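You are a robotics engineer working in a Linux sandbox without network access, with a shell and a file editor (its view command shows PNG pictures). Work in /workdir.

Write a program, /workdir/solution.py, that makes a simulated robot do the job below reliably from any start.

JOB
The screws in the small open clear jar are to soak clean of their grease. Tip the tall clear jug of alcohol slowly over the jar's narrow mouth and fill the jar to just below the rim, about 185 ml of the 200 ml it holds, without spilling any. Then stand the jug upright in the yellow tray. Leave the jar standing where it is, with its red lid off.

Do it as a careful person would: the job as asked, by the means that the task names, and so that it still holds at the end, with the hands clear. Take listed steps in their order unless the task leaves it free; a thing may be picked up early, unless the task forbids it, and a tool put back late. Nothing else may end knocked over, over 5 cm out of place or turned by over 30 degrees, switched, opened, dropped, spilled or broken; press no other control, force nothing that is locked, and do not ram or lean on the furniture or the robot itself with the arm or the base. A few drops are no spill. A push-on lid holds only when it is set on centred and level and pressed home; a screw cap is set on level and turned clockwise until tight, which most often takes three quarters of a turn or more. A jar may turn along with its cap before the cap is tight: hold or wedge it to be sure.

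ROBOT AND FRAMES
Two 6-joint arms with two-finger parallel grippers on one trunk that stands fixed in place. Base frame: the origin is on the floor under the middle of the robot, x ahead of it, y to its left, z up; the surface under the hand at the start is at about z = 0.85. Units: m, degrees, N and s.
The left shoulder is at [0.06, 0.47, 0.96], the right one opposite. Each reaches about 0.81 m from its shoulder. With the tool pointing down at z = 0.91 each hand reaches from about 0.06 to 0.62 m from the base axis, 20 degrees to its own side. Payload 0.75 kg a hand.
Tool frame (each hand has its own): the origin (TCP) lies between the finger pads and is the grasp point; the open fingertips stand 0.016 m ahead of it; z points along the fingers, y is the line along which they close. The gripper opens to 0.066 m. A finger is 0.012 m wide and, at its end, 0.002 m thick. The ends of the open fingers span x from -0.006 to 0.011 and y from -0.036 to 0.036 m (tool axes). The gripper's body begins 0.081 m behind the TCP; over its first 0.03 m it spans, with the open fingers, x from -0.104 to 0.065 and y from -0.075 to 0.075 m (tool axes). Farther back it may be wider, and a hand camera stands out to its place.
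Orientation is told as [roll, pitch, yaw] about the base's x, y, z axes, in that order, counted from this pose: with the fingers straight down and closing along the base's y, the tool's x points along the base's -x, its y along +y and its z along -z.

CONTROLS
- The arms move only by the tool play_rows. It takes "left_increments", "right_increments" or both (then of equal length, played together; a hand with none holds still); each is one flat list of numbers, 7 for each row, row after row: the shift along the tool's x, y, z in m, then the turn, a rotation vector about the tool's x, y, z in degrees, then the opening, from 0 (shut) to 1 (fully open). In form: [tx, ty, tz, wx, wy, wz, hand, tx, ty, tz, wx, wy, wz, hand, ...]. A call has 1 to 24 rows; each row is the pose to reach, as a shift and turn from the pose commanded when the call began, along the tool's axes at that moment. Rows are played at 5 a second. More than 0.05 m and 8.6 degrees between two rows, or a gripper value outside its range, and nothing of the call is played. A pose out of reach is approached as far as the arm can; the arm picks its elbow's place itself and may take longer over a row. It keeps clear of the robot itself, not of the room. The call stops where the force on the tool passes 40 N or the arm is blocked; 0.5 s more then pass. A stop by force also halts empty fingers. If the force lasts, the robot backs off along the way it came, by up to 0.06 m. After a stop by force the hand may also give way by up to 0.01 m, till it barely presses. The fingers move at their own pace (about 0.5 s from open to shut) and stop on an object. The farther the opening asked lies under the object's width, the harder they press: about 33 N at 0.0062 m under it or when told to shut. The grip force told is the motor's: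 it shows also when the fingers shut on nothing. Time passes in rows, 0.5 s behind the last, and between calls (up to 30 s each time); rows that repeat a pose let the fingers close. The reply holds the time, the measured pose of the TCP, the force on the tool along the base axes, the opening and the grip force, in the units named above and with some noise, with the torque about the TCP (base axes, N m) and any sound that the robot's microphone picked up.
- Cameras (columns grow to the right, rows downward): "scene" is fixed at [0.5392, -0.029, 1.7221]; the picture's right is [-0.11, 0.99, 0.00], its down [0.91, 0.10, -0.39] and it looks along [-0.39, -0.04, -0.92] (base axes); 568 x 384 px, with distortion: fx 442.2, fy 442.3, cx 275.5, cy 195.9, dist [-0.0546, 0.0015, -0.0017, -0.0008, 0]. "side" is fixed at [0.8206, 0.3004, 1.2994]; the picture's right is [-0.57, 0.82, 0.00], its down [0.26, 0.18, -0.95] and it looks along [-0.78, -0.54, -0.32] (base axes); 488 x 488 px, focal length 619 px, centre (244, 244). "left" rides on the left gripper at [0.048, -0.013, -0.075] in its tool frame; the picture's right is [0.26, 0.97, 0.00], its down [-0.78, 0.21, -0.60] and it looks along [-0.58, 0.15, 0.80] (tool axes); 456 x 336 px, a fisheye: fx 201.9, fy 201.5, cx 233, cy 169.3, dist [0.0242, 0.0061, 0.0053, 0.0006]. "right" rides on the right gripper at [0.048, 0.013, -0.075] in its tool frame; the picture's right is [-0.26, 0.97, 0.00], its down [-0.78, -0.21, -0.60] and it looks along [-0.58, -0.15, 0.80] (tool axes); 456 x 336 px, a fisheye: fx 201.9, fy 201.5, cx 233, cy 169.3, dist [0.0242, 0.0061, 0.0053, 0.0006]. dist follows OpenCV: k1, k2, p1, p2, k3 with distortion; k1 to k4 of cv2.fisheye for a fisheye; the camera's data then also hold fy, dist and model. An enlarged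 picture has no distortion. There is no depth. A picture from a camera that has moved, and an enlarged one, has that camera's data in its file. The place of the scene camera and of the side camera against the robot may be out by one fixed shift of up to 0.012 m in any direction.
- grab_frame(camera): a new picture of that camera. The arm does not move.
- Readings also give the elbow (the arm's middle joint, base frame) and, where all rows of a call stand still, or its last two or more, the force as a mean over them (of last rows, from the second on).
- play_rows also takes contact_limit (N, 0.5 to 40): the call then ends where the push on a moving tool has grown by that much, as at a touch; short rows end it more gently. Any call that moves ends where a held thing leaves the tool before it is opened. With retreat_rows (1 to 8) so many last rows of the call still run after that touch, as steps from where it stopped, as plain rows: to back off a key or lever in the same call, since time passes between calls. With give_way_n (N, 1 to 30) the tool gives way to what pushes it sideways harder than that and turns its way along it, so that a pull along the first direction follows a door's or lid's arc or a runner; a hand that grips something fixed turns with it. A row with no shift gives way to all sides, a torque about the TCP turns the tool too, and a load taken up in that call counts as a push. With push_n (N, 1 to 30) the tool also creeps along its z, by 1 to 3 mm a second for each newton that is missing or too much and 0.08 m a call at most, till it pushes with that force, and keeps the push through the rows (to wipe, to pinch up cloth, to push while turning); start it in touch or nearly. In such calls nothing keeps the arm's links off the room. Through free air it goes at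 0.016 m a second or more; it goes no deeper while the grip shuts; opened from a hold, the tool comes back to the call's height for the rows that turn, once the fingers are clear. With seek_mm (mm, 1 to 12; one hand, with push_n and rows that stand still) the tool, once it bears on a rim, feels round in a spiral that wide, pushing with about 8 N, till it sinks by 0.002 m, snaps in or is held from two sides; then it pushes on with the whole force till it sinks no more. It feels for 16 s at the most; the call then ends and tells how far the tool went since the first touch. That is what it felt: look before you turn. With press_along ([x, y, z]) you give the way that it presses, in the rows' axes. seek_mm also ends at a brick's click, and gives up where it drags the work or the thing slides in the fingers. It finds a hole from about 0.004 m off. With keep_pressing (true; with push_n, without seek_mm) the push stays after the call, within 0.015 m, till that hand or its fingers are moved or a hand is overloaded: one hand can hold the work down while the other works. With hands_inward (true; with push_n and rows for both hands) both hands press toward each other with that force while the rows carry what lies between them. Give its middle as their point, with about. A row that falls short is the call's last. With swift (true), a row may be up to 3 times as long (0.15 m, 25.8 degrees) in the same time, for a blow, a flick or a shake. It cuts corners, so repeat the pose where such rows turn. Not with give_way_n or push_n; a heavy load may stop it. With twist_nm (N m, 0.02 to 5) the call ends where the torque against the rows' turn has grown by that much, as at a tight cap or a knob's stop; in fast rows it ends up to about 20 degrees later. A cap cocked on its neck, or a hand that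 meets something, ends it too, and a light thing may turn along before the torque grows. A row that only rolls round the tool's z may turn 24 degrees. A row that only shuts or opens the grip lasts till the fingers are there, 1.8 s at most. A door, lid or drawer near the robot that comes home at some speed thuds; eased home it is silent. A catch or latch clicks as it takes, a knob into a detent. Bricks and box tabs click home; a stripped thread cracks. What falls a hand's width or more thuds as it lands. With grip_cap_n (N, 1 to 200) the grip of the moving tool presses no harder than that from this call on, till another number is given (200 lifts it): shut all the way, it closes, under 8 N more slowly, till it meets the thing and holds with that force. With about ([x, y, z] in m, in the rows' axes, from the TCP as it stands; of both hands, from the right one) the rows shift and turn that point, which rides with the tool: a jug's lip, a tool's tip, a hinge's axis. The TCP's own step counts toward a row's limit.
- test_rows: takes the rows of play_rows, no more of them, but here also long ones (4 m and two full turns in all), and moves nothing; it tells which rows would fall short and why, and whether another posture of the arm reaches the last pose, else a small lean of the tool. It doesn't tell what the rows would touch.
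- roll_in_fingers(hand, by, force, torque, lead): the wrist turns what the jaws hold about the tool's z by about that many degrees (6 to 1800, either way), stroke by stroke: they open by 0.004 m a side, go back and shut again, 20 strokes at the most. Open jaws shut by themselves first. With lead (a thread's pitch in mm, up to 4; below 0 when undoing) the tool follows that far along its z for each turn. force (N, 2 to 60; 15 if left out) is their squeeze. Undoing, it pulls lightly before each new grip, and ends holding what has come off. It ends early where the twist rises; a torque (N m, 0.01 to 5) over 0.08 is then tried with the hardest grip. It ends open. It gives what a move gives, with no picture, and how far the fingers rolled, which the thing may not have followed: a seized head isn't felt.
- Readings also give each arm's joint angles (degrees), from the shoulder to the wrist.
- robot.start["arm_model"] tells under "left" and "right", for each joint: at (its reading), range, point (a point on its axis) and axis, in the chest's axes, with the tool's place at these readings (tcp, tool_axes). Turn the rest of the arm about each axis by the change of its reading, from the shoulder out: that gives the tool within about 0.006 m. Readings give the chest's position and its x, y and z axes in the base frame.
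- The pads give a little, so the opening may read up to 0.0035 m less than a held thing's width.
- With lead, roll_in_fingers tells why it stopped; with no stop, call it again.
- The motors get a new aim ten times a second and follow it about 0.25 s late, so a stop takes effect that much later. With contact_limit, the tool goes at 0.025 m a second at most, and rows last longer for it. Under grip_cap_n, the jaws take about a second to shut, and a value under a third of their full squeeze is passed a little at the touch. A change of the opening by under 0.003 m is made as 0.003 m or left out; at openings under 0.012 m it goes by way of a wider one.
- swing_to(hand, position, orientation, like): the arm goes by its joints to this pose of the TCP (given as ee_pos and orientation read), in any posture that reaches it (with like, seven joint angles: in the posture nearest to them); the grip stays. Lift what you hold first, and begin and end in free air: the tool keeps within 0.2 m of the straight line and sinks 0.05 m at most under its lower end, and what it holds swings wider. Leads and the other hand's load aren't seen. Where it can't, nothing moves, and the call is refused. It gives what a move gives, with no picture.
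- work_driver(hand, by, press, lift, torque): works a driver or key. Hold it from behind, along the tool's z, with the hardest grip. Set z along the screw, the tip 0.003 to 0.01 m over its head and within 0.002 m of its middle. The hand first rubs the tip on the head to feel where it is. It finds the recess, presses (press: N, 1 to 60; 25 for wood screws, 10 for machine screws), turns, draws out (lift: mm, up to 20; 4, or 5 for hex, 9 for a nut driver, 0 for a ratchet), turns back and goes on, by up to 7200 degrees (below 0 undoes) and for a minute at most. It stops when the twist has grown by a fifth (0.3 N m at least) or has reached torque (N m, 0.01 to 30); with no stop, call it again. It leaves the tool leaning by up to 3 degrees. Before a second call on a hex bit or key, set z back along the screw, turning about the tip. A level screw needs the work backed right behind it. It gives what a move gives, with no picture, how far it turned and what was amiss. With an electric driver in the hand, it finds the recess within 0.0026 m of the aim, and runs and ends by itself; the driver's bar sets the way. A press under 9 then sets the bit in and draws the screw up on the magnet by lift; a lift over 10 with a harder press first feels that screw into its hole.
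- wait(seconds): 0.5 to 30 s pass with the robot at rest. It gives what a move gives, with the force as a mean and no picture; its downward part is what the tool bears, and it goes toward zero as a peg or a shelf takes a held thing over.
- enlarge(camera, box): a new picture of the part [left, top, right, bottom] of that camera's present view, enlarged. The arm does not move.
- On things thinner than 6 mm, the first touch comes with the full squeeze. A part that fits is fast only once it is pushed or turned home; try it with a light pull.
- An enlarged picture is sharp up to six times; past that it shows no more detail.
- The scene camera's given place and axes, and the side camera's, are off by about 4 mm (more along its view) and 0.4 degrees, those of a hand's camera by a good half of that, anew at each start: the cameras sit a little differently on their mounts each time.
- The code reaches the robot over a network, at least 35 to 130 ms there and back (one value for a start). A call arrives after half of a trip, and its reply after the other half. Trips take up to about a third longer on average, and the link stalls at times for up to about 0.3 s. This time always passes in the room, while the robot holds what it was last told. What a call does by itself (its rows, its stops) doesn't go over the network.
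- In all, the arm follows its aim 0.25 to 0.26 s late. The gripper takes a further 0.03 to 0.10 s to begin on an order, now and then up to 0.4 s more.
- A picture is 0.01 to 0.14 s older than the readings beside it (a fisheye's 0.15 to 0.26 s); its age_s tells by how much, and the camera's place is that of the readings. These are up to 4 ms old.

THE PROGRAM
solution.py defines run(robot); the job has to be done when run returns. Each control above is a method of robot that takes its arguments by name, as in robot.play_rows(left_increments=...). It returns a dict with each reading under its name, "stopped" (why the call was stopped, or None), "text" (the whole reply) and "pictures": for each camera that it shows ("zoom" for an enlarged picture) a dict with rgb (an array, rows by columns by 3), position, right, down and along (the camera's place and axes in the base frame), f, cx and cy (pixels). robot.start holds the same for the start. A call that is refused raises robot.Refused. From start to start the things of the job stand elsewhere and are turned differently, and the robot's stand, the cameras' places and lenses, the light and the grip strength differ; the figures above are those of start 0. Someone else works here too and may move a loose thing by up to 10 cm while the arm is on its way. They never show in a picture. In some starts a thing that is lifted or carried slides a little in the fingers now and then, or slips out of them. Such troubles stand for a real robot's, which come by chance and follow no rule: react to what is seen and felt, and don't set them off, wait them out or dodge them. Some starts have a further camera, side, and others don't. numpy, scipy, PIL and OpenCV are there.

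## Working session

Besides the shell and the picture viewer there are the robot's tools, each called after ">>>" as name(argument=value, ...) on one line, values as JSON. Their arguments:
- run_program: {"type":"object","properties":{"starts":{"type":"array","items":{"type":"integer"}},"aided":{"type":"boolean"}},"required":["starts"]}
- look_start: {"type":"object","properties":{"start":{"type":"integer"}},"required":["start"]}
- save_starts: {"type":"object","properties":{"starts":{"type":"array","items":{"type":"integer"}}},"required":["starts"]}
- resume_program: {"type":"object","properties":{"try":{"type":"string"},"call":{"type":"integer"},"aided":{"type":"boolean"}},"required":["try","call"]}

Start 0 reads:
t: 0.0
left_ee_pos: [0.2834, 0.0654, 1.1383]
left_orientation: [0.8, 0.3, 0.0]
left_contact_force: [1.9, -2.8, 2.8]
left_torque: [0.02, 0.0, -0.02]
left_finger_gap: 0.066
left_grasp_force: 0.0
left_joint angles: [61.1, 31.3, 0.0, 28.2, 0.0, 121.4, 61.0]
left_elbow: [0.1599, 0.289, 1.186]
right_ee_pos: [0.2782, -0.2196, 1.1405]
right_orientation: [-0.4, 0.3, 0.0]
right_contact_force: [-1.0, -0.4, 0.2]
right_torque: [0.0, -0.03, 0.02]
right_finger_gap: 0.066
right_grasp_force: 0.2
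right_joint angles: [49.0, -2.9, 0.0, 77.9, 0.0, 105.5, 48.9]
right_elbow: [0.089, -0.437, 1.2631]
chest position: [0.0001, -0.0, 0.9601]
chest axes: [[1.0, -0.0002, 0.0], [0.0002, 1.0, 0.0], [0.0, 0.0, 1.0]]
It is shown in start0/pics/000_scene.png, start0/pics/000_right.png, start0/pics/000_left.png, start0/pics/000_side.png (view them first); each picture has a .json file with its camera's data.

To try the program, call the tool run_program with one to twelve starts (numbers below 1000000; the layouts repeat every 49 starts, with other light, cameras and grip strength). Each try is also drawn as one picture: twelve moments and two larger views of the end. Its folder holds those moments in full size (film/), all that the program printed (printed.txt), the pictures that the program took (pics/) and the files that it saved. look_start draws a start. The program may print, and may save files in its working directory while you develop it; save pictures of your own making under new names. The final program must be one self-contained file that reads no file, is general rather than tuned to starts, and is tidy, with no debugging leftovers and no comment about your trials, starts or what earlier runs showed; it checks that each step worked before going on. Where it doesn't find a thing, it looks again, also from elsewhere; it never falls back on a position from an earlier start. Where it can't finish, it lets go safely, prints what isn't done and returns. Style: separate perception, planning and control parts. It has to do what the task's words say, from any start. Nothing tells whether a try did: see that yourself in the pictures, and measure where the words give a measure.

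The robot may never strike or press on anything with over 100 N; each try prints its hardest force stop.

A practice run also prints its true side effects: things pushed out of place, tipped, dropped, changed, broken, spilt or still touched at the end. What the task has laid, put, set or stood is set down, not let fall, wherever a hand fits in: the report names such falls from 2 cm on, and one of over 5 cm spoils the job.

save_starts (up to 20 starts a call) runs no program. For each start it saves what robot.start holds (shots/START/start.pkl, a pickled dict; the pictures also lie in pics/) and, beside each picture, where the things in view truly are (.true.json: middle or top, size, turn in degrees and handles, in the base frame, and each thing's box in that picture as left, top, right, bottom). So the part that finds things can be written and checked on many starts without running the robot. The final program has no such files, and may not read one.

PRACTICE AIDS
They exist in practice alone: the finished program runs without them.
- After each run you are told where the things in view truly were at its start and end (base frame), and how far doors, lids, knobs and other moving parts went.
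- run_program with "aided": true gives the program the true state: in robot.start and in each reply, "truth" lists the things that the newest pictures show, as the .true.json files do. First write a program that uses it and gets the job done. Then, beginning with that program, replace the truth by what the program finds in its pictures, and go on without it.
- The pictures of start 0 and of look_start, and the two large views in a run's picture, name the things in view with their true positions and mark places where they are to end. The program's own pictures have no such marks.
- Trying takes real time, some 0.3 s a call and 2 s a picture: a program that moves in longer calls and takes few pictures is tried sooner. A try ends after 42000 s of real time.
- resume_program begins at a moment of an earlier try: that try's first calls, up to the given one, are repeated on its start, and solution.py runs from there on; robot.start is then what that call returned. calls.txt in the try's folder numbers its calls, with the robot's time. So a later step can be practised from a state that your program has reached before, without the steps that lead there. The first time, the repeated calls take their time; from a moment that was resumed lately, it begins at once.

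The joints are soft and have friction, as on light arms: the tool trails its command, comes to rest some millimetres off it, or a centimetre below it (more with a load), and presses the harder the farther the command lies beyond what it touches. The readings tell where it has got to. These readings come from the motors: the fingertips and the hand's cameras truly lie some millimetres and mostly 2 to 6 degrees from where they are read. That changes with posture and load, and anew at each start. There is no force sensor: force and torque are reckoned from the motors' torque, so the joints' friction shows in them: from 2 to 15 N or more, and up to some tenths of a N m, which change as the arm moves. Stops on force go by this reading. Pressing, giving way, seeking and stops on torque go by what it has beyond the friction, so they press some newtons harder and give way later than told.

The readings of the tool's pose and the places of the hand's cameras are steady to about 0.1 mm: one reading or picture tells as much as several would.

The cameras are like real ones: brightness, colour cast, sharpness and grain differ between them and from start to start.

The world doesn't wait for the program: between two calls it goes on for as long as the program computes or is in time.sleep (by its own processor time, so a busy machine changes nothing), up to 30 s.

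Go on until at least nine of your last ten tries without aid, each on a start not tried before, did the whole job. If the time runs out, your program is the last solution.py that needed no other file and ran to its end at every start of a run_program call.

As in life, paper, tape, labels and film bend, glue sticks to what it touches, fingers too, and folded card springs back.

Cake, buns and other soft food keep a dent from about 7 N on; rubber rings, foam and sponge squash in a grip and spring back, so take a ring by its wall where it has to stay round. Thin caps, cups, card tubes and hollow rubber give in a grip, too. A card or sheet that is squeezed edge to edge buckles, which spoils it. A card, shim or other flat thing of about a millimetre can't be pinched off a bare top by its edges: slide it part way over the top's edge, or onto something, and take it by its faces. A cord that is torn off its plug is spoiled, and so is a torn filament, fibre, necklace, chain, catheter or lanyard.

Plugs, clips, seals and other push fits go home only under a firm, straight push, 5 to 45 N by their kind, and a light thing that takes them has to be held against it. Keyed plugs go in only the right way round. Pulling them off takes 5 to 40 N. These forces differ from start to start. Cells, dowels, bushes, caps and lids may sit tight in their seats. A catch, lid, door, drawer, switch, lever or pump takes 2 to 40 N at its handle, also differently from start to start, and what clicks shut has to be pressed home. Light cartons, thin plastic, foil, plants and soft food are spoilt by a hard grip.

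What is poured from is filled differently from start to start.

```bash
cd /workdir; ls -laR . | head -50; cat start0/pics/*.json; nproc; free -g; python3 -c "import cv2, numpy, scipy; print(cv2.__version__, numpy.__version__, scipy.__version__)"; pip list 2>/dev/null
```

```text
.:
total 16
drwxr-xr-x  4 agent agent 4096 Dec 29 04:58 .
drwxr-xr-x 22 root  root  4096 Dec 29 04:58 ..
drwxr-xr-x  2 agent agent 4096 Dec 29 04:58 pics
drwxr-xr-x  3 agent agent 4096 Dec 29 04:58 start0

./pics:
total 8
drwxr-xr-x 2 agent agent 4096 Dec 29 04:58 .
drwxr-xr-x 4 agent agent 4096 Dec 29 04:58 ..

./start0:
total 12
drwxr-xr-x 3 agent agent 4096 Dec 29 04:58 .
drwxr-xr-x 4 agent agent 4096 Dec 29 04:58 ..
drwxr-xr-x 2 agent agent 4096 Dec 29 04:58 pics

./start0/pics:
total 1128
drwxr-xr-x 2 agent agent   4096 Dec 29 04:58 .
drwxr-xr-x 3 agent agent   4096 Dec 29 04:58 ..
-rw-r--r-- 1 agent agent    272 Jan  1  1970 000_left.json
-rw-r--r-- 1 agent agent 233790 Jan  1  1970 000_left.png
-rw-r--r-- 1 agent agent    276 Jan  1  1970 000_right.json
-rw-r--r-- 1 agent agent 209725 Jan  1  1970 000_right.png
-rw-r--r-- 1 agent agent    278 Jan  1  1970 000_scene.json
-rw-r--r-- 1 agent agent 325595 Jan  1  1970 000_scene.png
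-rw-r--r-- 1 agent agent    197 Jan  1  1970 000_side.json
-rw-r--r-- 1 agent agent 351837 Jan  1  1970 000_side.png
{"position": [0.2372, 0.0518, 1.2133], "right": [-0.2547, 0.9669, 0.0142], "down": [0.779, 0.1965, 0.5954], "along": [0.5729, 0.1627, -0.8033], "f": 201.9, "cx": 233.0, "cy": 169.3, "fy": 201.5, "dist": [0.0242, 0.0061, 0.0053, 0.0006], "model": "fisheye", "age_s": 0.169}{"position": [0.2317, -0.2065, 1.2167], "right": [0.2561, 0.9666, -0.0081], "down": [0.7781, -0.2013, 0.5951], "along": [0.5736, -0.1587, -0.8036], "f": 201.9, "cx": 233.0, "cy": 169.3, "fy": 201.5, "dist": [0.0242, 0.0061, 0.0053, 0.0006], "model": "fisheye", "age_s": 0.183}{"position": [0.5392, -0.029, 1.7221], "right": [-0.1126, 0.9936, 0.0], "down": [0.9135, 0.1036, -0.3934], "along": [-0.3909, -0.0443, -0.9194], "f": 442.2, "cx": 275.5, "cy": 195.9, "fy": 442.3, "dist": [-0.0546, 0.0015, -0.0017, -0.0008, 0], "model": "radial", "age_s": 0.066}{"position": [0.8206, 0.3004, 1.2994], "right": [-0.5703, 0.8215, 0.0], "down": [0.261, 0.1812, -0.9482], "along": [-0.7789, -0.5407, -0.3177], "f": 618.9, "cx": 244.0, "cy": 244.0, "age_s": 0.091}2
               total        used        free      shared  buff/cache   available
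Mem:               3           0           3           0           0           3
Swap:              0           0           0
4.12.0 2.3.5 1.16.1
```

View /workdir/start0/pics/000_scene.png

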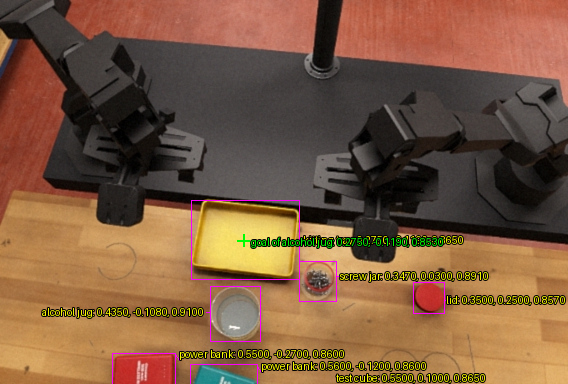

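View /workdir/start0/pics/000_side.png

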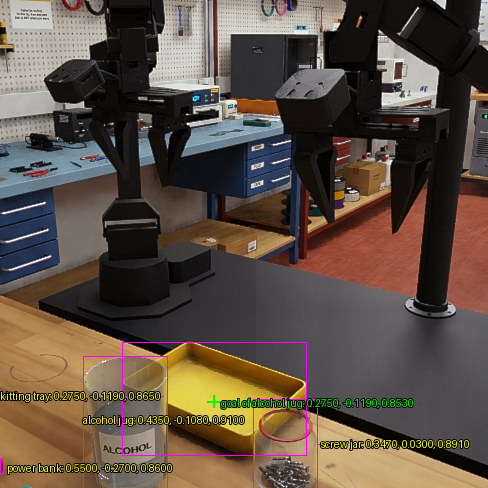

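View /workdir/start0/pics/000_left.png

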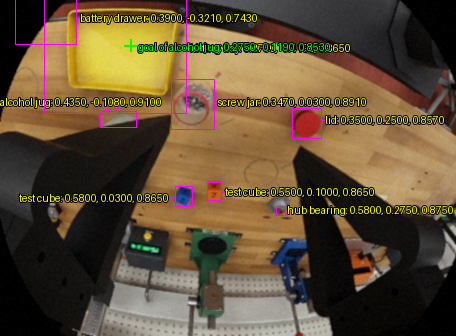

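View /workdir/start0/pics/000_right.png

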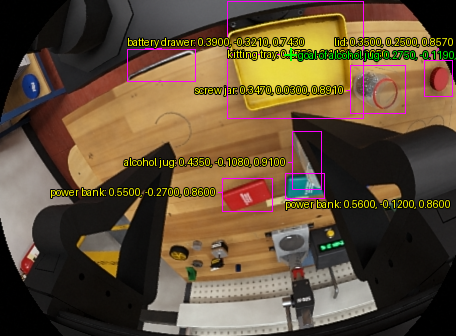

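>>> save_starts(starts=[0,1,2,3,4,5,6,7,8,9,10,11,12,13,14,15,16,17,18,19])

```text
shots/0: start.pkl, pics/000_scene.true.json, pics/000_right.true.json, pics/000_left.true.json, pics/000_side.true.json
shots/1: start.pkl, pics/000_scene.true.json, pics/000_right.true.json, pics/000_left.true.json, pics/000_side.true.json
shots/2: start.pkl, pics/000_scene.true.json, pics/000_right.true.json, pics/000_left.true.json, pics/000_side.true.json
shots/3: start.pkl, pics/000_scene.true.json, pics/000_right.true.json, pics/000_left.true.json, pics/000_side.true.json
shots/4: start.pkl, pics/000_scene.true.json, pics/000_right.true.json, pics/000_left.true.json, pics/000_side.true.json
shots/5: start.pkl, pics/000_scene.true.json, pics/000_right.true.json, pics/000_left.true.json, pics/000_side.true.json
shots/6: start.pkl, pics/000_scene.true.json, pics/000_right.true.json, pics/000_left.true.json, pics/000_side.true.json
shots/7: start.pkl, pics/000_scene.true.json, pics/000_right.true.json, pics/000_left.true.json, pics/000_side.true.json
shots/8: start.pkl, pics/000_scene.true.json, pics/000_right.true.json, pics/000_left.true.json, pics/000_side.true.json
shots/9: start.pkl, pics/000_scene.true.json, pics/000_right.true.json, pics/000_left.true.json, pics/000_side.true.json
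shots/10: start.pkl, pics/000_scene.true.json, pics/000_right.true.json, pics/000_left.true.json, pics/000_side.true.json
shots/11: start.pkl, pics/000_scene.true.json, pics/000_right.true.json, pics/000_left.true.json, pics/000_side.true.json
shots/12: start.pkl, pics/000_scene.true.json, pics/000_right.true.json, pics/000_left.true.json, pics/000_side.true.json
shots/13: start.pkl, pics/000_scene.true.json, pics/000_right.true.json, pics/000_left.true.json, pics/000_side.true.json
shots/14: start.pkl, pics/000_scene.true.json, pics/000_right.true.json, pics/000_left.true.json, pics/000_side.true.json
shots/15: start.pkl, pics/000_scene.true.json, pics/000_right.true.json, pics/000_left.true.json, pics/000_side.true.json
shots/16: start.pkl, pics/000_scene.true.json, pics/000_right.true.json, pics/000_left.true.json, pics/000_side.true.json
shots/17: start.pkl, pics/000_scene.true.json, pics/000_right.true.json, pics/000_left.true.json, pics/000_side.true.json
shots/18: start.pkl, pics/000_scene.true.json, pics/000_right.true.json, pics/000_left.true.json, pics/000_side.true.json
shots/19: start.pkl, pics/000_scene.true.json, pics/000_right.true.json, pics/000_left.true.json, pics/000_side.true.json
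```

```bash
cd /workdir; ls shots/0 shots/0/pics; cat shots/0/pics/000_scene.true.json; echo; python3 -c "
import pickle
d=pickle.load(open('shots/0/start.pkl','rb'))
for k,v in d.items():
    if k=='pictures':
        for c,p in v.items():
            print(c,{a:(b if a!='rgb' else b.shape) for a,b in p.items()})
    else: print(k,':',v)
"
```

```text
shots/0:
pics
start.pkl

shots/0/pics:
000_left.json
000_left.png
000_left.true.json
000_right.json
000_right.png
000_right.true.json
000_scene.json
000_scene.png
000_scene.true.json
000_side.json
000_side.png
000_side.true.json
{"time_s": 0.0, "things": [{"name": "alcohol jug", "centre": [0.435, -0.108, 0.91], "size": [0.084, 0.082, 0.12], "yaw": 132.0, "tilt": 0, "foot_top_z": [0.85, 0.97], "box": [210, 286, 260, 341]}, {"name": "screw jar", "centre": [0.347, 0.03, 0.891], "size": [0.066, 0.066, 0.083], "yaw": -93.0, "tilt": 0, "foot_top_z": [0.85, 0.933], "box": [299, 261, 336, 301]}, {"name": "kitting tray floor", "top": [0.275, -0.119, 0.853], "size": [0.176, 0.116], "yaw": -90.0}, {"name": "kitting tray", "centre": [0.275, -0.119, 0.865], "size": [0.2, 0.14, 0.03], "yaw": -90.0, "tilt": 0, "foot_top_z": [0.85, 0.88], "box": [191, 200, 299, 279]}, {"name": "lid", "centre": [0.35, 0.25, 0.857], "size": [0.056, 0.056, 0.015], "yaw": -90.0, "tilt": 0, "foot_top_z": [0.85, 0.865], "box": [413, 282, 444, 313]}, {"name": "test cube", "centre": [0.55, 0.1, 0.865], "size": [0.03, 0.03, 0.03], "yaw": -80.0, "tilt": 0, "foot_top_z": [0.85, 0.88], "box": [336, 389, 356, 398]}, {"name": "power bank", "centre": [0.55, -0.27, 0.86], "size": [0.062, 0.11, 0.02], "yaw": 10.0, "tilt": 0, "foot_top_z": [0.85, 0.87], "box": [112, 353, 175, 392]}, {"name": "test cube", "centre": [0.58, 0.03, 0.865], "size": [0.03, 0.03, 0.03], "yaw": -105.0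, "tilt": 0, "foot_top_z": [0.85, 0.88]}, {"name": "power bank", "centre": [0.56, -0.12, 0.86], "size": [0.062, 0.11, 0.02], "yaw": -10.0, "tilt": 0, "foot_top_z": [0.85, 0.87], "box": [190, 364, 257, 399]}, {"name": "battery drawer", "centre": [0.39, -0.321, 0.743], "handles": [[0.21, -0.385, 0.765]], "moves": "slides", "axis": [-1.0, 0.0, 0.0], "now": 0.0, "shut_open": [0.0, 0.32]}, {"name": "hub bearing", "centre": [0.58, 0.275, 0.875], "moves": "slides", "axis": [0.0, 0.0, -1.0], "now": 0.0, "shut_open": [0.0, 0.006]}]}
stopped : None
text : t: 0.0
left_ee_pos: [0.2834, 0.0654, 1.1383]
left_orientation: [0.8, 0.3, 0.0]
left_contact_force: [1.9, -2.8, 2.8]
left_torque: [0.02, 0.0, -0.02]
left_finger_gap: 0.066
left_grasp_force: 0.0
left_joint angles: [61.1, 31.3, 0.0, 28.2, 0.0, 121.4, 61.0]
left_elbow: [0.1599, 0.289, 1.186]
right_ee_pos: [0.2782, -0.2196, 1.1405]
right_orientation: [-0.4, 0.3, 0.0]
right_contact_force: [-1.0, -0.4, 0.2]
right_torque: [0.0, -0.03, 0.02]
right_finger_gap: 0.066
right_grasp_force: 0.2
right_joint angles: [49.0, -2.9, 0.0, 77.9, 0.0, 105.5, 48.9]
right_elbow: [0.089, -0.437, 1.2631]
chest position: [0.0001, -0.0, 0.9601]
chest axes: [[1.0, -0.0002, 0.0], [0.0002, 1.0, 0.0], [0.0, 0.0, 1.0]]
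t : 0.0
left_ee_pos : [0.2834, 0.0654, 1.1383]
left_orientation : [0.8, 0.3, 0.0]
left_contact_force : [1.9, -2.8, 2.8]
left_torque : [0.02, 0.0, -0.02]
left_finger_gap : 0.066
left_grasp_force : 0.0
left_joint angles : [61.1, 31.3, 0.0, 28.2, 0.0, 121.4, 61.0]
left_elbow : [0.1599, 0.289, 1.186]
right_ee_pos : [0.2782, -0.2196, 1.1405]
right_orientation : [-0.4, 0.3, 0.0]
right_contact_force : [-1.0, -0.4, 0.2]
right_torque : [0.0, -0.03, 0.02]
right_finger_gap : 0.066
right_grasp_force : 0.2
right_joint angles : [49.0, -2.9, 0.0, 77.9, 0.0, 105.5, 48.9]
right_elbow : [0.089, -0.437, 1.2631]
chest position : [0.0001, -0.0, 0.9601]
chest axes : [[1.0, -0.0002, 0.0], [0.0002, 1.0, 0.0], [0.0, 0.0, 1.0]]
scene {'position': array([ 0.5392, -0.029 ,  1.7221]), 'right': array([-0.1126,  0.9936,  0.    ]), 'down': array([ 0.9135,  0.1036, -0.3934]), 'along': array([-0.3909, -0.0443, -0.9194]), 'f': 442.2, 'cx': 275.5, 'cy': 195.9, 'fy': 442.3, 'dist': array([-0.0546,  0.0015, -0.0017, -0.0008,  0.    ]), 'model': 'radial', 'age_s': 0.066, 'rgb': (384, 568, 3)}
right {'position': array([ 0.2317, -0.2065,  1.2167]), 'right': array([ 0.2561,  0.9666, -0.0081]), 'down': array([ 0.7781, -0.2013,  0.5951]), 'along': array([ 0.5736, -0.1587, -0.8036]), 'f': 201.9, 'cx': 233.0, 'cy': 169.3, 'fy': 201.5, 'dist': array([0.0242, 0.0061, 0.0053, 0.0006]), 'model': 'fisheye', 'age_s': 0.183, 'rgb': (336, 456, 3)}
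left {'position': array([0.2372, 0.0518, 1.2133]), 'right': array([-0.2547,  0.9669,  0.0142]), 'down': array([0.779 , 0.1965, 0.5954]), 'along': array([ 0.5729,  0.1627, -0.8033]), 'f': 201.9, 'cx': 233.0, 'cy': 169.3, 'fy': 201.5, 'dist': array([0.0242, 0.0061, 0.0053, 0.0006]), 'model': 'fisheye', 'age_s': 0.169, 'rgb': (336, 456, 3)}
side {'position': array([0.8206, 0.3004, 1.2994]), 'right': array([-0.5703,  0.8215,  0.    ]), 'down': array([ 0.261 ,  0.1812, -0.9482]), 'along': array([-0.7789, -0.5407, -0.3177]), 'f': 618.9, 'cx': 244.0, 'cy': 244.0, 'age_s': 0.091, 'rgb': (488, 488, 3)}
arm_model : {'left': {'at': [61.11, 31.25, 0.0, 28.22, -0.04, 121.38, 61.02], 'range': [[-175.0, 175.0], [-104.0, 70.0], [0.0, 0.0], [2.0, 178.0], [-175.0, 175.0], [-105.0, 126.0], [-175.0, 175.0]], 'point': [[0.06, 0.47, -0.0481], [0.06, 0.47, 0.0], [0.06, 0.47, 0.0], [0.1598, 0.2891, 0.2256], [0.243, 0.1383, 0.3271], [0.2846, 0.0629, 0.3779], [0.2839, 0.0643, 0.2732]], 'axis': [[0.0, 0.0, -1.0], [0.8756, 0.4831, 0.0], [0.0, 0.0, 0.0], [0.8756, 0.4831, 0.0], [-0.4162, 0.7542, -0.5079], [0.8754, 0.4834, 0.0007], [0.0067, -0.0134, 0.9999]], 'slides': [False, False, False, False, False, False, False], 'tcp': [0.2834, 0.0656, 0.1782], 'tool_axes': [[-1.0, 0.0003, 0.0059], [0.0004, 0.9999, 0.0134], [-0.0059, 0.0134, -0.9999]]}, 'right': {'at': [48.97, -2.93, 0.0, 77.93, -0.02, 105.52, 48.88], 'range': [[-175.0, 175.0], [-104.0, 70.0], [0.0, 0.0], [2.0, 178.0], [-175.0, 175.0], [-105.0, 126.0], [-175.0, 175.0]], 'point': [[0.06, -0.47, -0.048], [0.06, -0.47, 0.0], [0.06, -0.47, 0.0], [0.089, -0.4367, 0.3026], [0.2158, -0.291, 0.3544], [0.2792, -0.2181, 0.3803], [0.2786, -0.2188, 0.2755]], 'axis': [[0.0, 0.0, 1.0], [-0.7543, 0.6565, 0.0], [0.0, 0.0, 0.0], [-0.7543, 0.6565, 0.0], [0.6341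, 0.7287, 0.2588], [-0.7543, 0.6566, -0.0004], [-0.0057, -0.0071, -1.0]], 'slides': [False, False, False, False, False, False, False], 'tcp': [0.2782, -0.2195, 0.1805], 'tool_axes': [[-1.0, -0.0006, 0.005], [-0.0006, 1.0, -0.0071], [-0.005, -0.0071, -1.0]]}}
```

>>> save_starts(starts=[20,21,22,23,24,25,26,27,28,29,30,31,32,33,34,35,36,37,38])

```text
shots/20: start.pkl, pics/000_scene.true.json, pics/000_right.true.json, pics/000_left.true.json, pics/000_side.true.json
shots/21: start.pkl, pics/000_scene.true.json, pics/000_right.true.json, pics/000_left.true.json, pics/000_side.true.json
shots/22: start.pkl, pics/000_scene.true.json, pics/000_right.true.json, pics/000_left.true.json, pics/000_side.true.json
shots/23: start.pkl, pics/000_scene.true.json, pics/000_right.true.json, pics/000_left.true.json, pics/000_side.true.json
shots/24: start.pkl, pics/000_scene.true.json, pics/000_right.true.json, pics/000_left.true.json, pics/000_side.true.json
shots/25: start.pkl, pics/000_scene.true.json, pics/000_right.true.json, pics/000_left.true.json, pics/000_side.true.json
shots/26: start.pkl, pics/000_scene.true.json, pics/000_right.true.json, pics/000_left.true.json, pics/000_side.true.json
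shots/27: start.pkl, pics/000_scene.true.json, pics/000_right.true.json, pics/000_left.true.json, pics/000_side.true.json
shots/28: start.pkl, pics/000_scene.true.json, pics/000_right.true.json, pics/000_left.true.json, pics/000_side.true.json
shots/29: start.pkl, pics/000_scene.true.json, pics/000_right.true.json, pics/000_left.true.json, pics/000_side.true.json
shots/30: start.pkl, pics/000_scene.true.json, pics/000_right.true.json, pics/000_left.true.json, pics/000_side.true.json
shots/31: start.pkl, pics/000_scene.true.json, pics/000_right.true.json, pics/000_left.true.json, pics/000_side.true.json
shots/32: start.pkl, pics/000_scene.true.json, pics/000_right.true.json, pics/000_left.true.json, pics/000_side.true.json
shots/33: start.pkl, pics/000_scene.true.json, pics/000_right.true.json, pics/000_left.true.json, pics/000_side.true.json
shots/34: start.pkl, pics/000_scene.true.json, pics/000_right.true.json, pics/000_left.true.json, pics/000_side.true.json
shots/35: start.pkl, pics/000_scene.true.json, pics/000_right.true.json, pics/000_left.true.json, pics/000_side.true.json
shots/36: start.pkl, pics/000_scene.true.json, pics/000_right.true.json, pics/000_left.true.json, pics/000_side.true.json
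shots/37: start.pkl, pics/000_scene.true.json, pics/000_right.true.json, pics/000_left.true.json, pics/000_side.true.json
shots/38: start.pkl, pics/000_scene.true.json, pics/000_right.true.json, pics/000_left.true.json, pics/000_side.true.json
```

```bash
cd /workdir; mkdir -p tools my; cat > tools/list.py <<'E'
import pickle,json,glob,os,sys
for s in sorted(int(os.path.basename(p)) for p in glob.glob('shots/*')):
    d=pickle.load(open(f'shots/{s}/start.pkl','rb'))
    T={}
    for f in glob.glob(f'shots/{s}/pics/*.true.json'):
        for t in json.load(open(f))['things']:
            T[t['name']]=t
    j=T.get('alcohol jug');r=T.get('screw jar');k=T.get('kitting tray');l=T.get('lid')
    print(s,list(d['pictures'].keys())[3:],'jug',j and (j['centre'],j['size'],j['yaw']),'jar',r and (r['centre'],r['size']),'tray',k and (k['centre'],k['size'],k['yaw']),'lid',l and l['centre'][:2], 'sh',d['arm_model']['left']['point'][1],d['chest position'])
E
python3 tools/list.py
```

```text
0 ['side'] jug ([0.435, -0.108, 0.91], [0.084, 0.082, 0.12], 132.0) jar ([0.347, 0.03, 0.891], [0.066, 0.066, 0.083]) tray ([0.275, -0.119, 0.865], [0.2, 0.14, 0.03], -90.0) lid [0.35, 0.25] sh [0.06, 0.47, 0.0] [0.0001, -0.0, 0.9601]
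1 ['side'] jug ([0.422, -0.201, 0.91], [0.084, 0.082, 0.12], -5.0) jar ([0.498, 0.016, 0.891], [0.066, 0.066, 0.083]) tray ([0.35, 0.047, 0.865], [0.2, 0.14, 0.03], 88.0) lid [0.35, 0.25] sh [0.06, 0.47, 0.0] [-0.0, 0.0002, 0.9601]
2 ['side'] jug ([0.454, -0.27, 0.91], [0.084, 0.082, 0.12], -97.0) jar ([0.455, 0.001, 0.891], [0.066, 0.066, 0.083]) tray ([0.325, -0.133, 0.865], [0.2, 0.14, 0.03], -90.0) lid [0.4, 0.3] sh [0.06, 0.47, 0.0] [-0.0002, 0.0001, 0.96]
3 ['side'] jug ([0.423, -0.183, 0.91], [0.084, 0.082, 0.12], 179.0) jar ([0.468, 0.099, 0.891], [0.066, 0.066, 0.083]) tray ([0.281, -0.109, 0.865], [0.2, 0.14, 0.03], 95.0) lid [0.35, 0.25] sh [0.06, 0.47, 0.0] [0.0, 0.0002, 0.96]
4 ['side'] jug ([0.425, -0.221, 0.91], [0.084, 0.082, 0.12], -38.0) jar ([0.405, -0.068, 0.891], [0.066, 0.066, 0.083]) tray ([0.275, -0.118, 0.865], [0.2, 0.14, 0.03], -90.0) lid [0.35, 0.25] sh [0.06, 0.47, 0.0] [0.0001, -0.0001, 0.9599]
5 ['side'] jug ([0.479, 0.14, 0.91], [0.084, 0.082, 0.12], 44.0) jar ([0.505, 0.257, 0.891], [0.066, 0.066, 0.083]) tray ([0.322, 0.053, 0.865], [0.2, 0.14, 0.03], -91.0) lid [0.4, 0.3] sh [0.06, 0.47, 0.0] [0.0, 0.0, 0.96]
6 ['side'] jug ([0.42, -0.307, 0.91], [0.084, 0.082, 0.12], -24.0) jar ([0.453, -0.137, 0.891], [0.066, 0.066, 0.083]) tray ([0.275, -0.243, 0.865], [0.2, 0.14, 0.03], -90.0) lid [0.35, 0.2] sh [0.06, 0.47, 0.0] [-0.0001, 0.0, 0.9599]
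7 ['side'] jug ([0.495, 0.007, 0.91], [0.084, 0.082, 0.12], -77.0) jar ([0.549, 0.185, 0.891], [0.066, 0.066, 0.083]) tray ([0.342, 0.069, 0.865], [0.2, 0.14, 0.03], -98.0) lid [0.35, 0.25] sh [0.06, 0.47, 0.0] [-0.0001, -0.0, 0.9599]
8 ['side'] jug ([0.416, -0.075, 0.91], [0.084, 0.082, 0.12], -74.0) jar ([0.479, 0.207, 0.891], [0.066, 0.066, 0.083]) tray ([0.275, 0.057, 0.865], [0.2, 0.14, 0.03], -90.0) lid [0.35, 0.2] sh [0.06, 0.47, 0.0] [0.0002, -0.0001, 0.96]
9 ['side'] jug ([0.438, -0.329, 0.91], [0.084, 0.082, 0.12], 31.0) jar ([0.42, -0.069, 0.891], [0.066, 0.066, 0.083]) tray ([0.287, -0.263, 0.865], [0.2, 0.14, 0.03], -96.0) lid [0.35, 0.25] sh [0.06, 0.47, 0.0] [-0.0001, 0.0, 0.9599]
10 ['side'] jug ([0.442, -0.185, 0.91], [0.084, 0.082, 0.12], 89.0) jar ([0.467, 0.115, 0.891], [0.066, 0.066, 0.083]) tray ([0.275, -0.001, 0.865], [0.2, 0.14, 0.03], -90.0) lid [0.35, 0.15] sh [0.06, 0.47, 0.0] [-0.0001, 0.0, 0.9599]
11 ['side'] jug ([0.446, -0.08, 0.91], [0.084, 0.082, 0.12], 24.0) jar ([0.483, 0.048, 0.891], [0.066, 0.066, 0.083]) tray ([0.275, -0.019, 0.865], [0.2, 0.14, 0.03], -90.0) lid [0.35, 0.3] sh [0.06, 0.47, 0.0] [0.0002, 0.0, 0.9599]
12 ['side'] jug ([0.343, -0.074, 0.91], [0.084, 0.082, 0.12], 72.0) jar ([0.454, 0.209, 0.891], [0.066, 0.066, 0.083]) tray ([0.295, 0.122, 0.865], [0.2, 0.14, 0.03], -92.0) lid [0.35, 0.3] sh [0.06, 0.47, 0.0] [0.0002, -0.0, 0.9601]
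13 ['side'] jug ([0.493, -0.143, 0.91], [0.084, 0.082, 0.12], -26.0) jar ([0.436, -0.03, 0.891], [0.066, 0.066, 0.083]) tray ([0.325, -0.222, 0.865], [0.2, 0.14, 0.03], -90.0) lid [0.4, 0.2] sh [0.06, 0.47, 0.0] [-0.0001, 0.0001, 0.9601]
14 ['side'] jug ([0.3, -0.205, 0.91], [0.084, 0.082, 0.12], 101.0) jar ([0.472, 0.083, 0.891], [0.066, 0.066, 0.083]) tray ([0.287, -0.022, 0.865], [0.2, 0.14, 0.03], 82.0) lid [0.35, 0.2] sh [0.06, 0.47, 0.0] [-0.0, 0.0, 0.96]
15 ['side'] jug ([0.43, -0.359, 0.91], [0.084, 0.082, 0.12], -179.0) jar ([0.472, -0.041, 0.891], [0.066, 0.066, 0.083]) tray ([0.301, -0.123, 0.865], [0.2, 0.14, 0.03], 94.0) lid [0.35, 0.2] sh [0.06, 0.47, 0.0] [0.0001, -0.0, 0.9601]
16 ['side'] jug ([0.457, -0.112, 0.91], [0.084, 0.082, 0.12], -8.0) jar ([0.447, 0.007, 0.891], [0.066, 0.066, 0.083]) tray ([0.273, 0.059, 0.865], [0.2, 0.14, 0.03], 91.0) lid [0.35, 0.25] sh [0.06, 0.47, 0.0] [0.0001, 0.0, 0.96]
17 ['side'] jug ([0.482, 0.003, 0.91], [0.084, 0.082, 0.12], 162.0) jar ([0.449, 0.124, 0.891], [0.066, 0.066, 0.083]) tray ([0.325, 0.055, 0.865], [0.2, 0.14, 0.03], -90.0) lid [0.4, 0.5] sh [0.06, 0.47, 0.0] [0.0002, -0.0001, 0.9601]
18 ['side'] jug ([0.487, -0.298, 0.91], [0.084, 0.082, 0.12], 85.0) jar ([0.385, -0.062, 0.891], [0.066, 0.066, 0.083]) tray ([0.325, -0.217, 0.865], [0.2, 0.14, 0.03], -90.0) lid [0.4, 0.25] sh [0.06, 0.47, 0.0] [-0.0001, 0.0001, 0.9599]
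19 ['side'] jug ([0.454, -0.387, 0.91], [0.084, 0.082, 0.12], -173.0) jar ([0.447, -0.089, 0.891], [0.066, 0.066, 0.083]) tray ([0.325, -0.231, 0.865], [0.2, 0.14, 0.03], -90.0) lid [0.4, 0.25] sh [0.06, 0.47, 0.0] [-0.0, -0.0002, 0.9599]
20 ['side'] jug ([0.422, -0.208, 0.91], [0.084, 0.082, 0.12], -109.0) jar ([0.396, 0.015, 0.891], [0.066, 0.066, 0.083]) tray ([0.275, -0.126, 0.865], [0.2, 0.14, 0.03], -90.0) lid [0.35, 0.25] sh [0.06, 0.47, 0.0] [-0.0001, -0.0001, 0.9598]
21 ['side'] jug ([0.489, -0.188, 0.91], [0.084, 0.082, 0.12], -79.0) jar ([0.491, -0.014, 0.891], [0.066, 0.066, 0.083]) tray ([0.351, 0.007, 0.865], [0.2, 0.14, 0.03], -88.0) lid [0.4, 0.2] sh [0.06, 0.47, 0.0] [-0.0, 0.0002, 0.96]
22 ['side'] jug ([0.471, -0.259, 0.91], [0.084, 0.082, 0.12], -110.0) jar ([0.468, 0.1, 0.891], [0.066, 0.066, 0.083]) tray ([0.407, -0.09, 0.865], [0.2, 0.14, 0.03], 18.0) lid [0.4, 0.25] sh [0.06, 0.47, 0.0] [-0.0001, -0.0001, 0.9601]
23 ['side'] jug ([0.426, -0.225, 0.91], [0.084, 0.082, 0.12], -8.0) jar ([0.429, 0.09, 0.891], [0.066, 0.066, 0.083]) tray ([0.275, -0.103, 0.865], [0.2, 0.14, 0.03], -90.0) lid [0.35, 0.3] sh [0.06, 0.47, 0.0] [0.0001, -0.0001, 0.9601]
24 ['side'] jug ([0.416, -0.123, 0.91], [0.084, 0.082, 0.12], 173.0) jar ([0.464, 0.04, 0.891], [0.066, 0.066, 0.083]) tray ([0.275, -0.113, 0.865], [0.2, 0.14, 0.03], -90.0) lid [0.35, 0.25] sh [0.06, 0.47, 0.0] [0.0, 0.0, 0.96]
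25 ['side'] jug ([0.442, -0.126, 0.91], [0.084, 0.082, 0.12], 124.0) jar ([0.436, 0.044, 0.891], [0.066, 0.066, 0.083]) tray ([0.275, 0.011, 0.865], [0.2, 0.14, 0.03], -90.0) lid [0.35, 0.25] sh [0.06, 0.47, 0.0] [-0.0001, 0.0, 0.9599]
26 ['side'] jug ([0.453, -0.231, 0.91], [0.084, 0.082, 0.12], 89.0) jar ([0.457, -0.109, 0.891], [0.066, 0.066, 0.083]) tray ([0.275, -0.155, 0.865], [0.2, 0.14, 0.03], -90.0) lid [0.35, 0.25] sh [0.06, 0.47, 0.0] [0.0002, 0.0001, 0.96]
27 ['side'] jug ([0.402, -0.328, 0.91], [0.084, 0.082, 0.12], 46.0) jar ([0.528, -0.049, 0.891], [0.066, 0.066, 0.083]) tray ([0.351, -0.151, 0.865], [0.2, 0.14, 0.03], 91.0) lid [0.4, 0.2] sh [0.06, 0.47, 0.0] [0.0001, 0.0001, 0.9599]
28 ['side'] jug ([0.401, -0.178, 0.91], [0.084, 0.082, 0.12], -134.0) jar ([0.479, 0.173, 0.891], [0.066, 0.066, 0.083]) tray ([0.319, 0.043, 0.865], [0.2, 0.14, 0.03], 69.0) lid [0.35, 0.3] sh [0.06, 0.47, 0.0] [0.0, -0.0001, 0.9599]
29 ['side'] jug ([0.427, -0.183, 0.91], [0.084, 0.082, 0.12], -38.0) jar ([0.446, 0.027, 0.891], [0.066, 0.066, 0.083]) tray ([0.275, -0.11, 0.865], [0.2, 0.14, 0.03], -90.0) lid [0.35, 0.3] sh [0.06, 0.47, 0.0] [-0.0, -0.0, 0.9601]
30 ['side'] jug ([0.47, -0.149, 0.91], [0.084, 0.082, 0.12], -18.0) jar ([0.395, 0.078, 0.891], [0.066, 0.066, 0.083]) tray ([0.326, -0.101, 0.865], [0.2, 0.14, 0.03], -92.0) lid [0.4, 0.25] sh [0.06, 0.47, 0.0] [0.0001, 0.0, 0.9598]
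31 ['side'] jug ([0.476, -0.266, 0.91], [0.084, 0.082, 0.12], -62.0) jar ([0.48, -0.118, 0.891], [0.066, 0.066, 0.083]) tray ([0.325, -0.213, 0.865], [0.2, 0.14, 0.03], -90.0) lid [0.4, 0.25] sh [0.06, 0.47, 0.0] [0.0, 0.0001, 0.9599]
32 ['side'] jug ([0.453, -0.081, 0.91], [0.084, 0.082, 0.12], -106.0) jar ([0.463, 0.062, 0.891], [0.066, 0.066, 0.083]) tray ([0.292, -0.056, 0.865], [0.2, 0.14, 0.03], -91.0) lid [0.35, 0.15] sh [0.06, 0.47, 0.0] [-0.0001, 0.0, 0.9599]
33 ['side'] jug ([0.439, -0.272, 0.91], [0.084, 0.082, 0.12], 138.0) jar ([0.383, 0.02, 0.891], [0.066, 0.066, 0.083]) tray ([0.275, -0.165, 0.865], [0.2, 0.14, 0.03], -90.0) lid [0.35, 0.25] sh [0.06, 0.47, 0.0] [-0.0001, 0.0001, 0.96]
34 ['side'] jug ([0.343, -0.148, 0.91], [0.084, 0.082, 0.12], -176.0) jar ([0.417, 0.133, 0.891], [0.066, 0.066, 0.083]) tray ([0.278, 0.02, 0.865], [0.2, 0.14, 0.03], 91.0) lid [0.35, 0.25] sh [0.06, 0.47, 0.0] [-0.0002, -0.0, 0.9599]
35 ['side'] jug ([0.443, -0.109, 0.91], [0.084, 0.082, 0.12], 16.0) jar ([0.413, 0.108, 0.891], [0.066, 0.066, 0.083]) tray ([0.275, 0.005, 0.865], [0.2, 0.14, 0.03], -90.0) lid [0.35, 0.25] sh [0.06, 0.47, 0.0] [-0.0001, -0.0001, 0.9599]
36 ['side'] jug ([0.45, -0.071, 0.91], [0.084, 0.082, 0.12], 16.0) jar ([0.437, 0.196, 0.891], [0.066, 0.066, 0.083]) tray ([0.278, -0.053, 0.865], [0.2, 0.14, 0.03], -86.0) lid [0.35, 0.2] sh [0.06, 0.47, 0.0] [-0.0, 0.0001, 0.9602]
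37 ['side'] jug ([0.438, -0.101, 0.91], [0.084, 0.082, 0.12], 7.0) jar ([0.47, 0.074, 0.891], [0.066, 0.066, 0.083]) tray ([0.275, -0.063, 0.865], [0.2, 0.14, 0.03], -90.0) lid [0.35, 0.15] sh [0.06, 0.47, 0.0] [0.0, 0.0, 0.9598]
38 ['side'] jug ([0.429, -0.179, 0.91], [0.084, 0.082, 0.12], -87.0) jar ([0.502, 0.183, 0.891], [0.066, 0.066, 0.083]) tray ([0.321, -0.004, 0.865], [0.2, 0.14, 0.03], 88.0) lid [0.4, 0.25] sh [0.06, 0.47, 0.0] [0.0, 0.0001, 0.96]
```

```bash
cd /workdir; cat > tools/mont.py <<'E'
import pickle,json,glob,os,sys,cv2,numpy as np
cam=sys.argv[1]; ss=[int(a) for a in sys.argv[3:]]
ims=[]
for s in ss:
    d=pickle.load(open(f'shots/{s}/start.pkl','rb'))
    im=d['pictures'][cam]['rgb'][:,:,::-1].copy()
    cv2.putText(im,str(s),(5,20),0,0.7,(0,255,0),2)
    ims.append(im)
H=max(i.shape[0] for i in ims);W=max(i.shape[1] for i in ims)
n=3
rows=(len(ims)+n-1)//n
M=np.zeros((rows*H,n*W,3),np.uint8)
for k,i in enumerate(ims):
    M[k//n*H:k//n*H+i.shape[0],k%n*W:k%n*W+i.shape[1]]=i
cv2.imwrite(sys.argv[2],M)
E
python3 tools/mont.py scene my/m1.png 0 1 2 3 4 5 6 7 8; python3 tools/mont.py side my/m2.png 0 1 2 3 4 5 6 7 8
python3 - <<'E'
import pickle,glob,os,numpy as np
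np.set_printoptions(precision=3,suppress=True)
for s in range(39):
    d=pickle.load(open(f'/workdir/shots/{s}/start.pkl','rb'))
    p=d['pictures']
    print(s,p['scene']['position'],p['scene']['along'],round(p['scene']['f']),p['scene']['rgb'].shape,'|',p['side']['position'],p['side']['along'],round(p['side']['f']),p['side']['rgb'].shape,p['left']['f'],p['left']['rgb'].shape,d['left_ee_pos'],d['right_ee_pos'])
E
```

```text
0 [ 0.539 -0.029  1.722] [-0.391 -0.044 -0.919] 442 (384, 568, 3) | [0.821 0.3   1.299] [-0.779 -0.541 -0.318] 619 (488, 488, 3) 201.9 (336, 456, 3) [0.2834, 0.0654, 1.1383] [0.2782, -0.2196, 1.1405]
1 [ 0.216 -0.143  1.782] [ 0.14   0.182 -0.973] 466 (384, 568, 3) | [ 0.617 -0.674  1.305] [-0.398  0.857 -0.328] 638 (488, 488, 3) 201.9 (336, 456, 3) [0.2836, 0.0636, 1.1381] [0.2652, -0.1178, 1.1391]
2 [-0.017  0.18   1.897] [ 0.414 -0.069 -0.908] 500 (384, 568, 3) | [ 0.383 -0.763  1.353] [-0.092  0.908 -0.408] 584 (488, 488, 3) 201.9 (336, 456, 3) [0.397, 0.4706, 1.1366] [0.2838, -0.2128, 1.1403]
3 [ 0.332 -0.1    1.823] [-0.006  0.115 -0.993] 500 (384, 568, 3) | [ 0.599 -0.694  1.274] [-0.398  0.862 -0.313] 577 (488, 488, 3) 201.9 (336, 456, 3) [0.2745, 0.095, 1.1391] [0.2991, -0.1902, 1.1401]
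4 [ 0.107 -0.098  1.945] [ 0.228  0.089 -0.97 ] 465 (384, 568, 3) | [ 0.7   -1.077  1.44 ] [-0.38   0.858 -0.345] 670 (488, 488, 3) 201.9 (336, 456, 3) [0.3971, 0.4697, 1.1348] [0.377, -0.4038, 1.14]
5 [ 0.014 -0.145  1.9  ] [ 0.398  0.041 -0.917] 476 (384, 568, 3) | [0.277 1.066 1.51 ] [ 0.113 -0.894 -0.434] 670 (488, 488, 3) 201.9 (336, 456, 3) [0.2849, 0.2112, 1.1399] [0.3009, -0.4696, 1.1581]
6 [-0.004  0.062  1.931] [ 0.341  0.002 -0.94 ] 447 (384, 568, 3) | [ 0.671 -0.68   1.428] [-0.453  0.719 -0.527] 581 (488, 488, 3) 201.9 (336, 456, 3) [0.3005, 0.4701, 1.1578] [0.2664, -0.3226, 1.1836]
7 [0.451 0.224 1.798] [-0.122 -0.192 -0.974] 500 (384, 568, 3) | [0.851 0.582 1.307] [-0.636 -0.691 -0.343] 640 (488, 488, 3) 201.9 (336, 456, 3) [0.275, 0.2235, 1.1395] [0.279, -0.08, 1.1388]
8 [0.44  0.091 2.176] [-0.12  -0.063 -0.991] 500 (384, 568, 3) | [ 0.538 -0.628  1.296] [-0.334  0.891 -0.308] 635 (488, 488, 3) 201.9 (336, 456, 3) [0.2812, 0.2165, 1.14] [0.2808, -0.0762, 1.1383]
9 [-0.167 -0.032  2.24 ] [ 0.366  0.029 -0.93 ] 500 (384, 568, 3) | [ 0.811 -0.699  1.229] [-0.612  0.748 -0.258] 540 (488, 488, 3) 201.9 (336, 456, 3) [0.3969, 0.4704, 1.1365] [0.3469, -0.4269, 1.1408]
10 [ 0.348 -0.078  1.829] [-0.042  0.195 -0.98 ] 359 (384, 568, 3) | [ 0.506 -0.693  1.378] [-0.276  0.868 -0.414] 626 (488, 488, 3) 201.9 (336, 456, 3) [0.2785, 0.0836, 1.1388] [0.2569, -0.1348, 1.14]
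11 [ 0.227 -0.049  1.811] [ 0.1    0.026 -0.995] 386 (384, 568, 3) | [-0.542 -0.735  1.232] [ 0.744  0.65  -0.154] 670 (488, 488, 3) 201.9 (336, 456, 3) [0.2683, 0.1112, 1.14] [0.31, -0.1713, 1.1391]
12 [ 0.539 -0.246  1.875] [-0.271  0.329 -0.905] 500 (384, 568, 3) | [0.744 0.573 1.306] [-0.579 -0.733 -0.358] 608 (488, 488, 3) 201.9 (336, 456, 3) [0.2704, 0.2293, 1.1398] [0.3009, -0.4701, 1.1586]
13 [0.032 0.18  1.899] [ 0.386 -0.105 -0.916] 470 (384, 568, 3) | [ 1.007 -0.854  1.495] [-0.554  0.716 -0.425] 670 (488, 488, 3) 201.9 (336, 456, 3) [0.3969, 0.4703, 1.1369] [0.3332, -0.3195, 1.1403]
14 [-0.03  -0.142  2.139] [ 0.291  0.115 -0.95 ] 500 (384, 568, 3) | [-0.509 -0.722  1.518] [ 0.696  0.612 -0.376] 670 (488, 488, 3) 201.9 (336, 456, 3) [0.2815, 0.0705, 1.1383] [0.2885, -0.2054, 1.14]
15 [0.155 0.06  1.976] [ 0.176 -0.003 -0.984] 440 (384, 568, 3) | [ 0.445 -1.167  1.444] [-0.122  0.929 -0.348] 670 (488, 488, 3) 201.9 (336, 456, 3) [0.3973, 0.4696, 1.1356] [0.35, -0.3764, 1.1404]
16 [0.001 0.128 1.746] [ 0.372 -0.187 -0.909] 417 (384, 568, 3) | [ 0.699 -0.548  1.318] [-0.544  0.758 -0.36 ] 620 (488, 488, 3) 201.9 (336, 456, 3) [0.2676, 0.1118, 1.1392] [0.2604, -0.1283, 1.139]
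17 [ 0.095 -0.002  1.74 ] [ 0.317  0.094 -0.944] 409 (384, 568, 3) | [ 0.823 -0.368  1.3  ] [-0.713  0.61  -0.347] 588 (488, 488, 3) 201.9 (336, 456, 3) [0.304, 0.1818, 1.1398] [0.275, -0.0922, 1.1394]
18 [0.229 0.026 1.973] [ 0.055 -0.193 -0.98 ] 500 (384, 568, 3) | [-0.328 -0.461  1.436] [ 0.746  0.492 -0.449] 478 (488, 488, 3) 201.9 (336, 456, 3) [0.3005, 0.4698, 1.1756] [0.2602, -0.3282, 1.1792]
19 [0.059 0.058 1.972] [ 0.299 -0.035 -0.954] 434 (384, 568, 3) | [ 0.936 -0.65   1.257] [-0.713  0.653 -0.254] 491 (488, 488, 3) 201.9 (336, 456, 3) [0.3972, 0.4705, 1.1353] [0.3534, -0.4376, 1.1407]
20 [-0.027  0.258  1.882] [ 0.408 -0.13  -0.903] 500 (384, 568, 3) | [ 0.621 -0.64   1.343] [-0.476  0.776 -0.412] 568 (488, 488, 3) 201.9 (336, 456, 3) [0.3969, 0.4701, 1.1329] [0.2876, -0.2072, 1.1397]
21 [ 0.496 -0.179  2.126] [-0.136  0.116 -0.984] 500 (384, 568, 3) | [0.896 0.308 1.303] [-0.755 -0.567 -0.331] 621 (488, 488, 3) 201.9 (336, 456, 3) [0.2811, 0.0728, 1.1385] [0.3042, -0.1815, 1.1404]
22 [0.682 0.195 1.871] [-0.404 -0.137 -0.904] 462 (384, 568, 3) | [ 0.7   -0.651  1.405] [-0.445  0.755 -0.482] 551 (488, 488, 3) 201.9 (336, 456, 3) [0.3971, 0.4696, 1.1355] [0.3078, -0.1751, 1.1401]
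23 [ 0.46  -0.066  2.155] [-0.182  0.024 -0.983] 500 (384, 568, 3) | [ 0.497 -0.762  1.233] [-0.297  0.921 -0.251] 609 (488, 488, 3) 201.9 (336, 456, 3) [0.2835, 0.0646, 1.1385] [0.2869, -0.2085, 1.1653]
24 [ 0.337 -0.074  1.811] [-0.046  0.018 -0.999] 397 (384, 568, 3) | [0.6   0.539 1.361] [-0.427 -0.796 -0.429] 666 (488, 488, 3) 201.9 (336, 456, 3) [0.2848, 0.0589, 1.139] [0.2973, -0.1928, 1.1404]
25 [0.512 0.022 1.755] [-0.322 -0.106 -0.941] 477 (384, 568, 3) | [ 0.339 -0.73   1.292] [-0.069  0.952 -0.297] 605 (488, 488, 3) 201.9 (336, 456, 3) [0.2668, 0.116, 1.1392] [0.2626, -0.1232, 1.1394]
26 [ 0.134 -0.143  1.939] [ 0.123 -0.034 -0.992] 472 (384, 568, 3) | [ 0.784 -0.663  1.324] [-0.577  0.736 -0.354] 564 (488, 488, 3) 201.9 (336, 456, 3) [0.397, 0.4705, 1.1361] [0.3628, -0.4084, 1.1405]
27 [0.    0.025 1.889] [ 0.418  0.027 -0.908] 450 (384, 568, 3) | [ 0.78  -0.652  1.421] [-0.499  0.705 -0.504] 610 (488, 488, 3) 201.9 (336, 456, 3) [0.3972, 0.4702, 1.1375] [0.3641, -0.3566, 1.1403]
28 [ 0.26  -0.089  2.191] [ 0.023  0.105 -0.994] 500 (384, 568, 3) | [ 0.854 -0.903  1.468] [-0.487  0.796 -0.36 ] 670 (488, 488, 3) 201.9 (336, 456, 3) [0.2649, 0.1196, 1.1394] [0.2787, -0.0812, 1.1382]
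29 [0.166 0.072 1.93 ] [ 0.168 -0.023 -0.986] 424 (384, 568, 3) | [ 0.716 -0.611  1.213] [-0.538  0.81  -0.234] 564 (488, 488, 3) 201.9 (336, 456, 3) [0.3974, 0.4703, 1.1363] [0.3045, -0.1804, 1.1405]
30 [0.104 0.189 1.894] [ 0.272 -0.048 -0.961] 500 (384, 568, 3) | [ 0.823 -0.508  1.266] [-0.653  0.69  -0.314] 556 (488, 488, 3) 201.9 (336, 456, 3) [0.3004, 0.4705, 1.1663] [0.3058, -0.1791, 1.1691]
31 [-0.109  0.112  2.243] [ 0.37  -0.022 -0.929] 500 (384, 568, 3) | [ 0.672 -0.714  1.315] [-0.418  0.821 -0.389] 549 (488, 488, 3) 201.9 (336, 456, 3) [0.3975, 0.4701, 1.1382] [0.2986, -0.2937, 1.1412]
32 [ 0.26  -0.084  1.804] [ 0.018  0.14  -0.99 ] 500 (384, 568, 3) | [ 0.619 -0.62   1.355] [-0.431  0.802 -0.412] 602 (488, 488, 3) 201.9 (336, 456, 3) [0.282, 0.0716, 1.1382] [0.3111, -0.1704, 1.1393]
33 [-0.076  0.055  1.904] [ 0.383  0.008 -0.924] 446 (384, 568, 3) | [ 0.432 -1.121  1.441] [-0.139  0.924 -0.356] 670 (488, 488, 3) 201.9 (336, 456, 3) [0.3008, 0.4702, 1.169] [0.3105, -0.3455, 1.1714]
34 [ 0.333 -0.189  2.145] [-0.06   0.166 -0.984] 500 (384, 568, 3) | [0.67  0.588 1.215] [-0.559 -0.805 -0.2  ] 579 (488, 488, 3) 201.9 (336, 456, 3) [0.2646, 0.1188, 1.139] [0.2718, -0.1007, 1.1385]
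35 [ 0.677 -0.054  2.07 ] [-0.363  0.07  -0.929] 500 (384, 568, 3) | [0.712 0.522 1.314] [-0.554 -0.753 -0.354] 641 (488, 488, 3) 201.9 (336, 456, 3) [0.2622, 0.1249, 1.1393] [0.2777, -0.0845, 1.1391]
36 [ 0.425 -0.03   1.8  ] [-0.137  0.127 -0.982] 436 (384, 568, 3) | [ 0.53  -0.62   1.307] [-0.373  0.852 -0.369] 546 (488, 488, 3) 201.9 (336, 456, 3) [0.31, 0.1732, 1.14] [0.2666, -0.1151, 1.1618]
37 [ 0.556 -0.025  1.765] [-0.371 -0.027 -0.928] 443 (384, 568, 3) | [0.834 0.369 1.352] [-0.693 -0.577 -0.431] 645 (488, 488, 3) 201.9 (336, 456, 3) [0.2705, 0.1062, 1.1391] [0.302, -0.1848, 1.1673]
38 [0.483 0.144 1.813] [-0.17  -0.155 -0.973] 470 (384, 568, 3) | [0.848 0.478 1.367] [-0.65  -0.606 -0.458] 658 (488, 488, 3) 201.9 (336, 456, 3) [0.2753, 0.0924, 1.1389] [0.2614, -0.1256, 1.1398]
```

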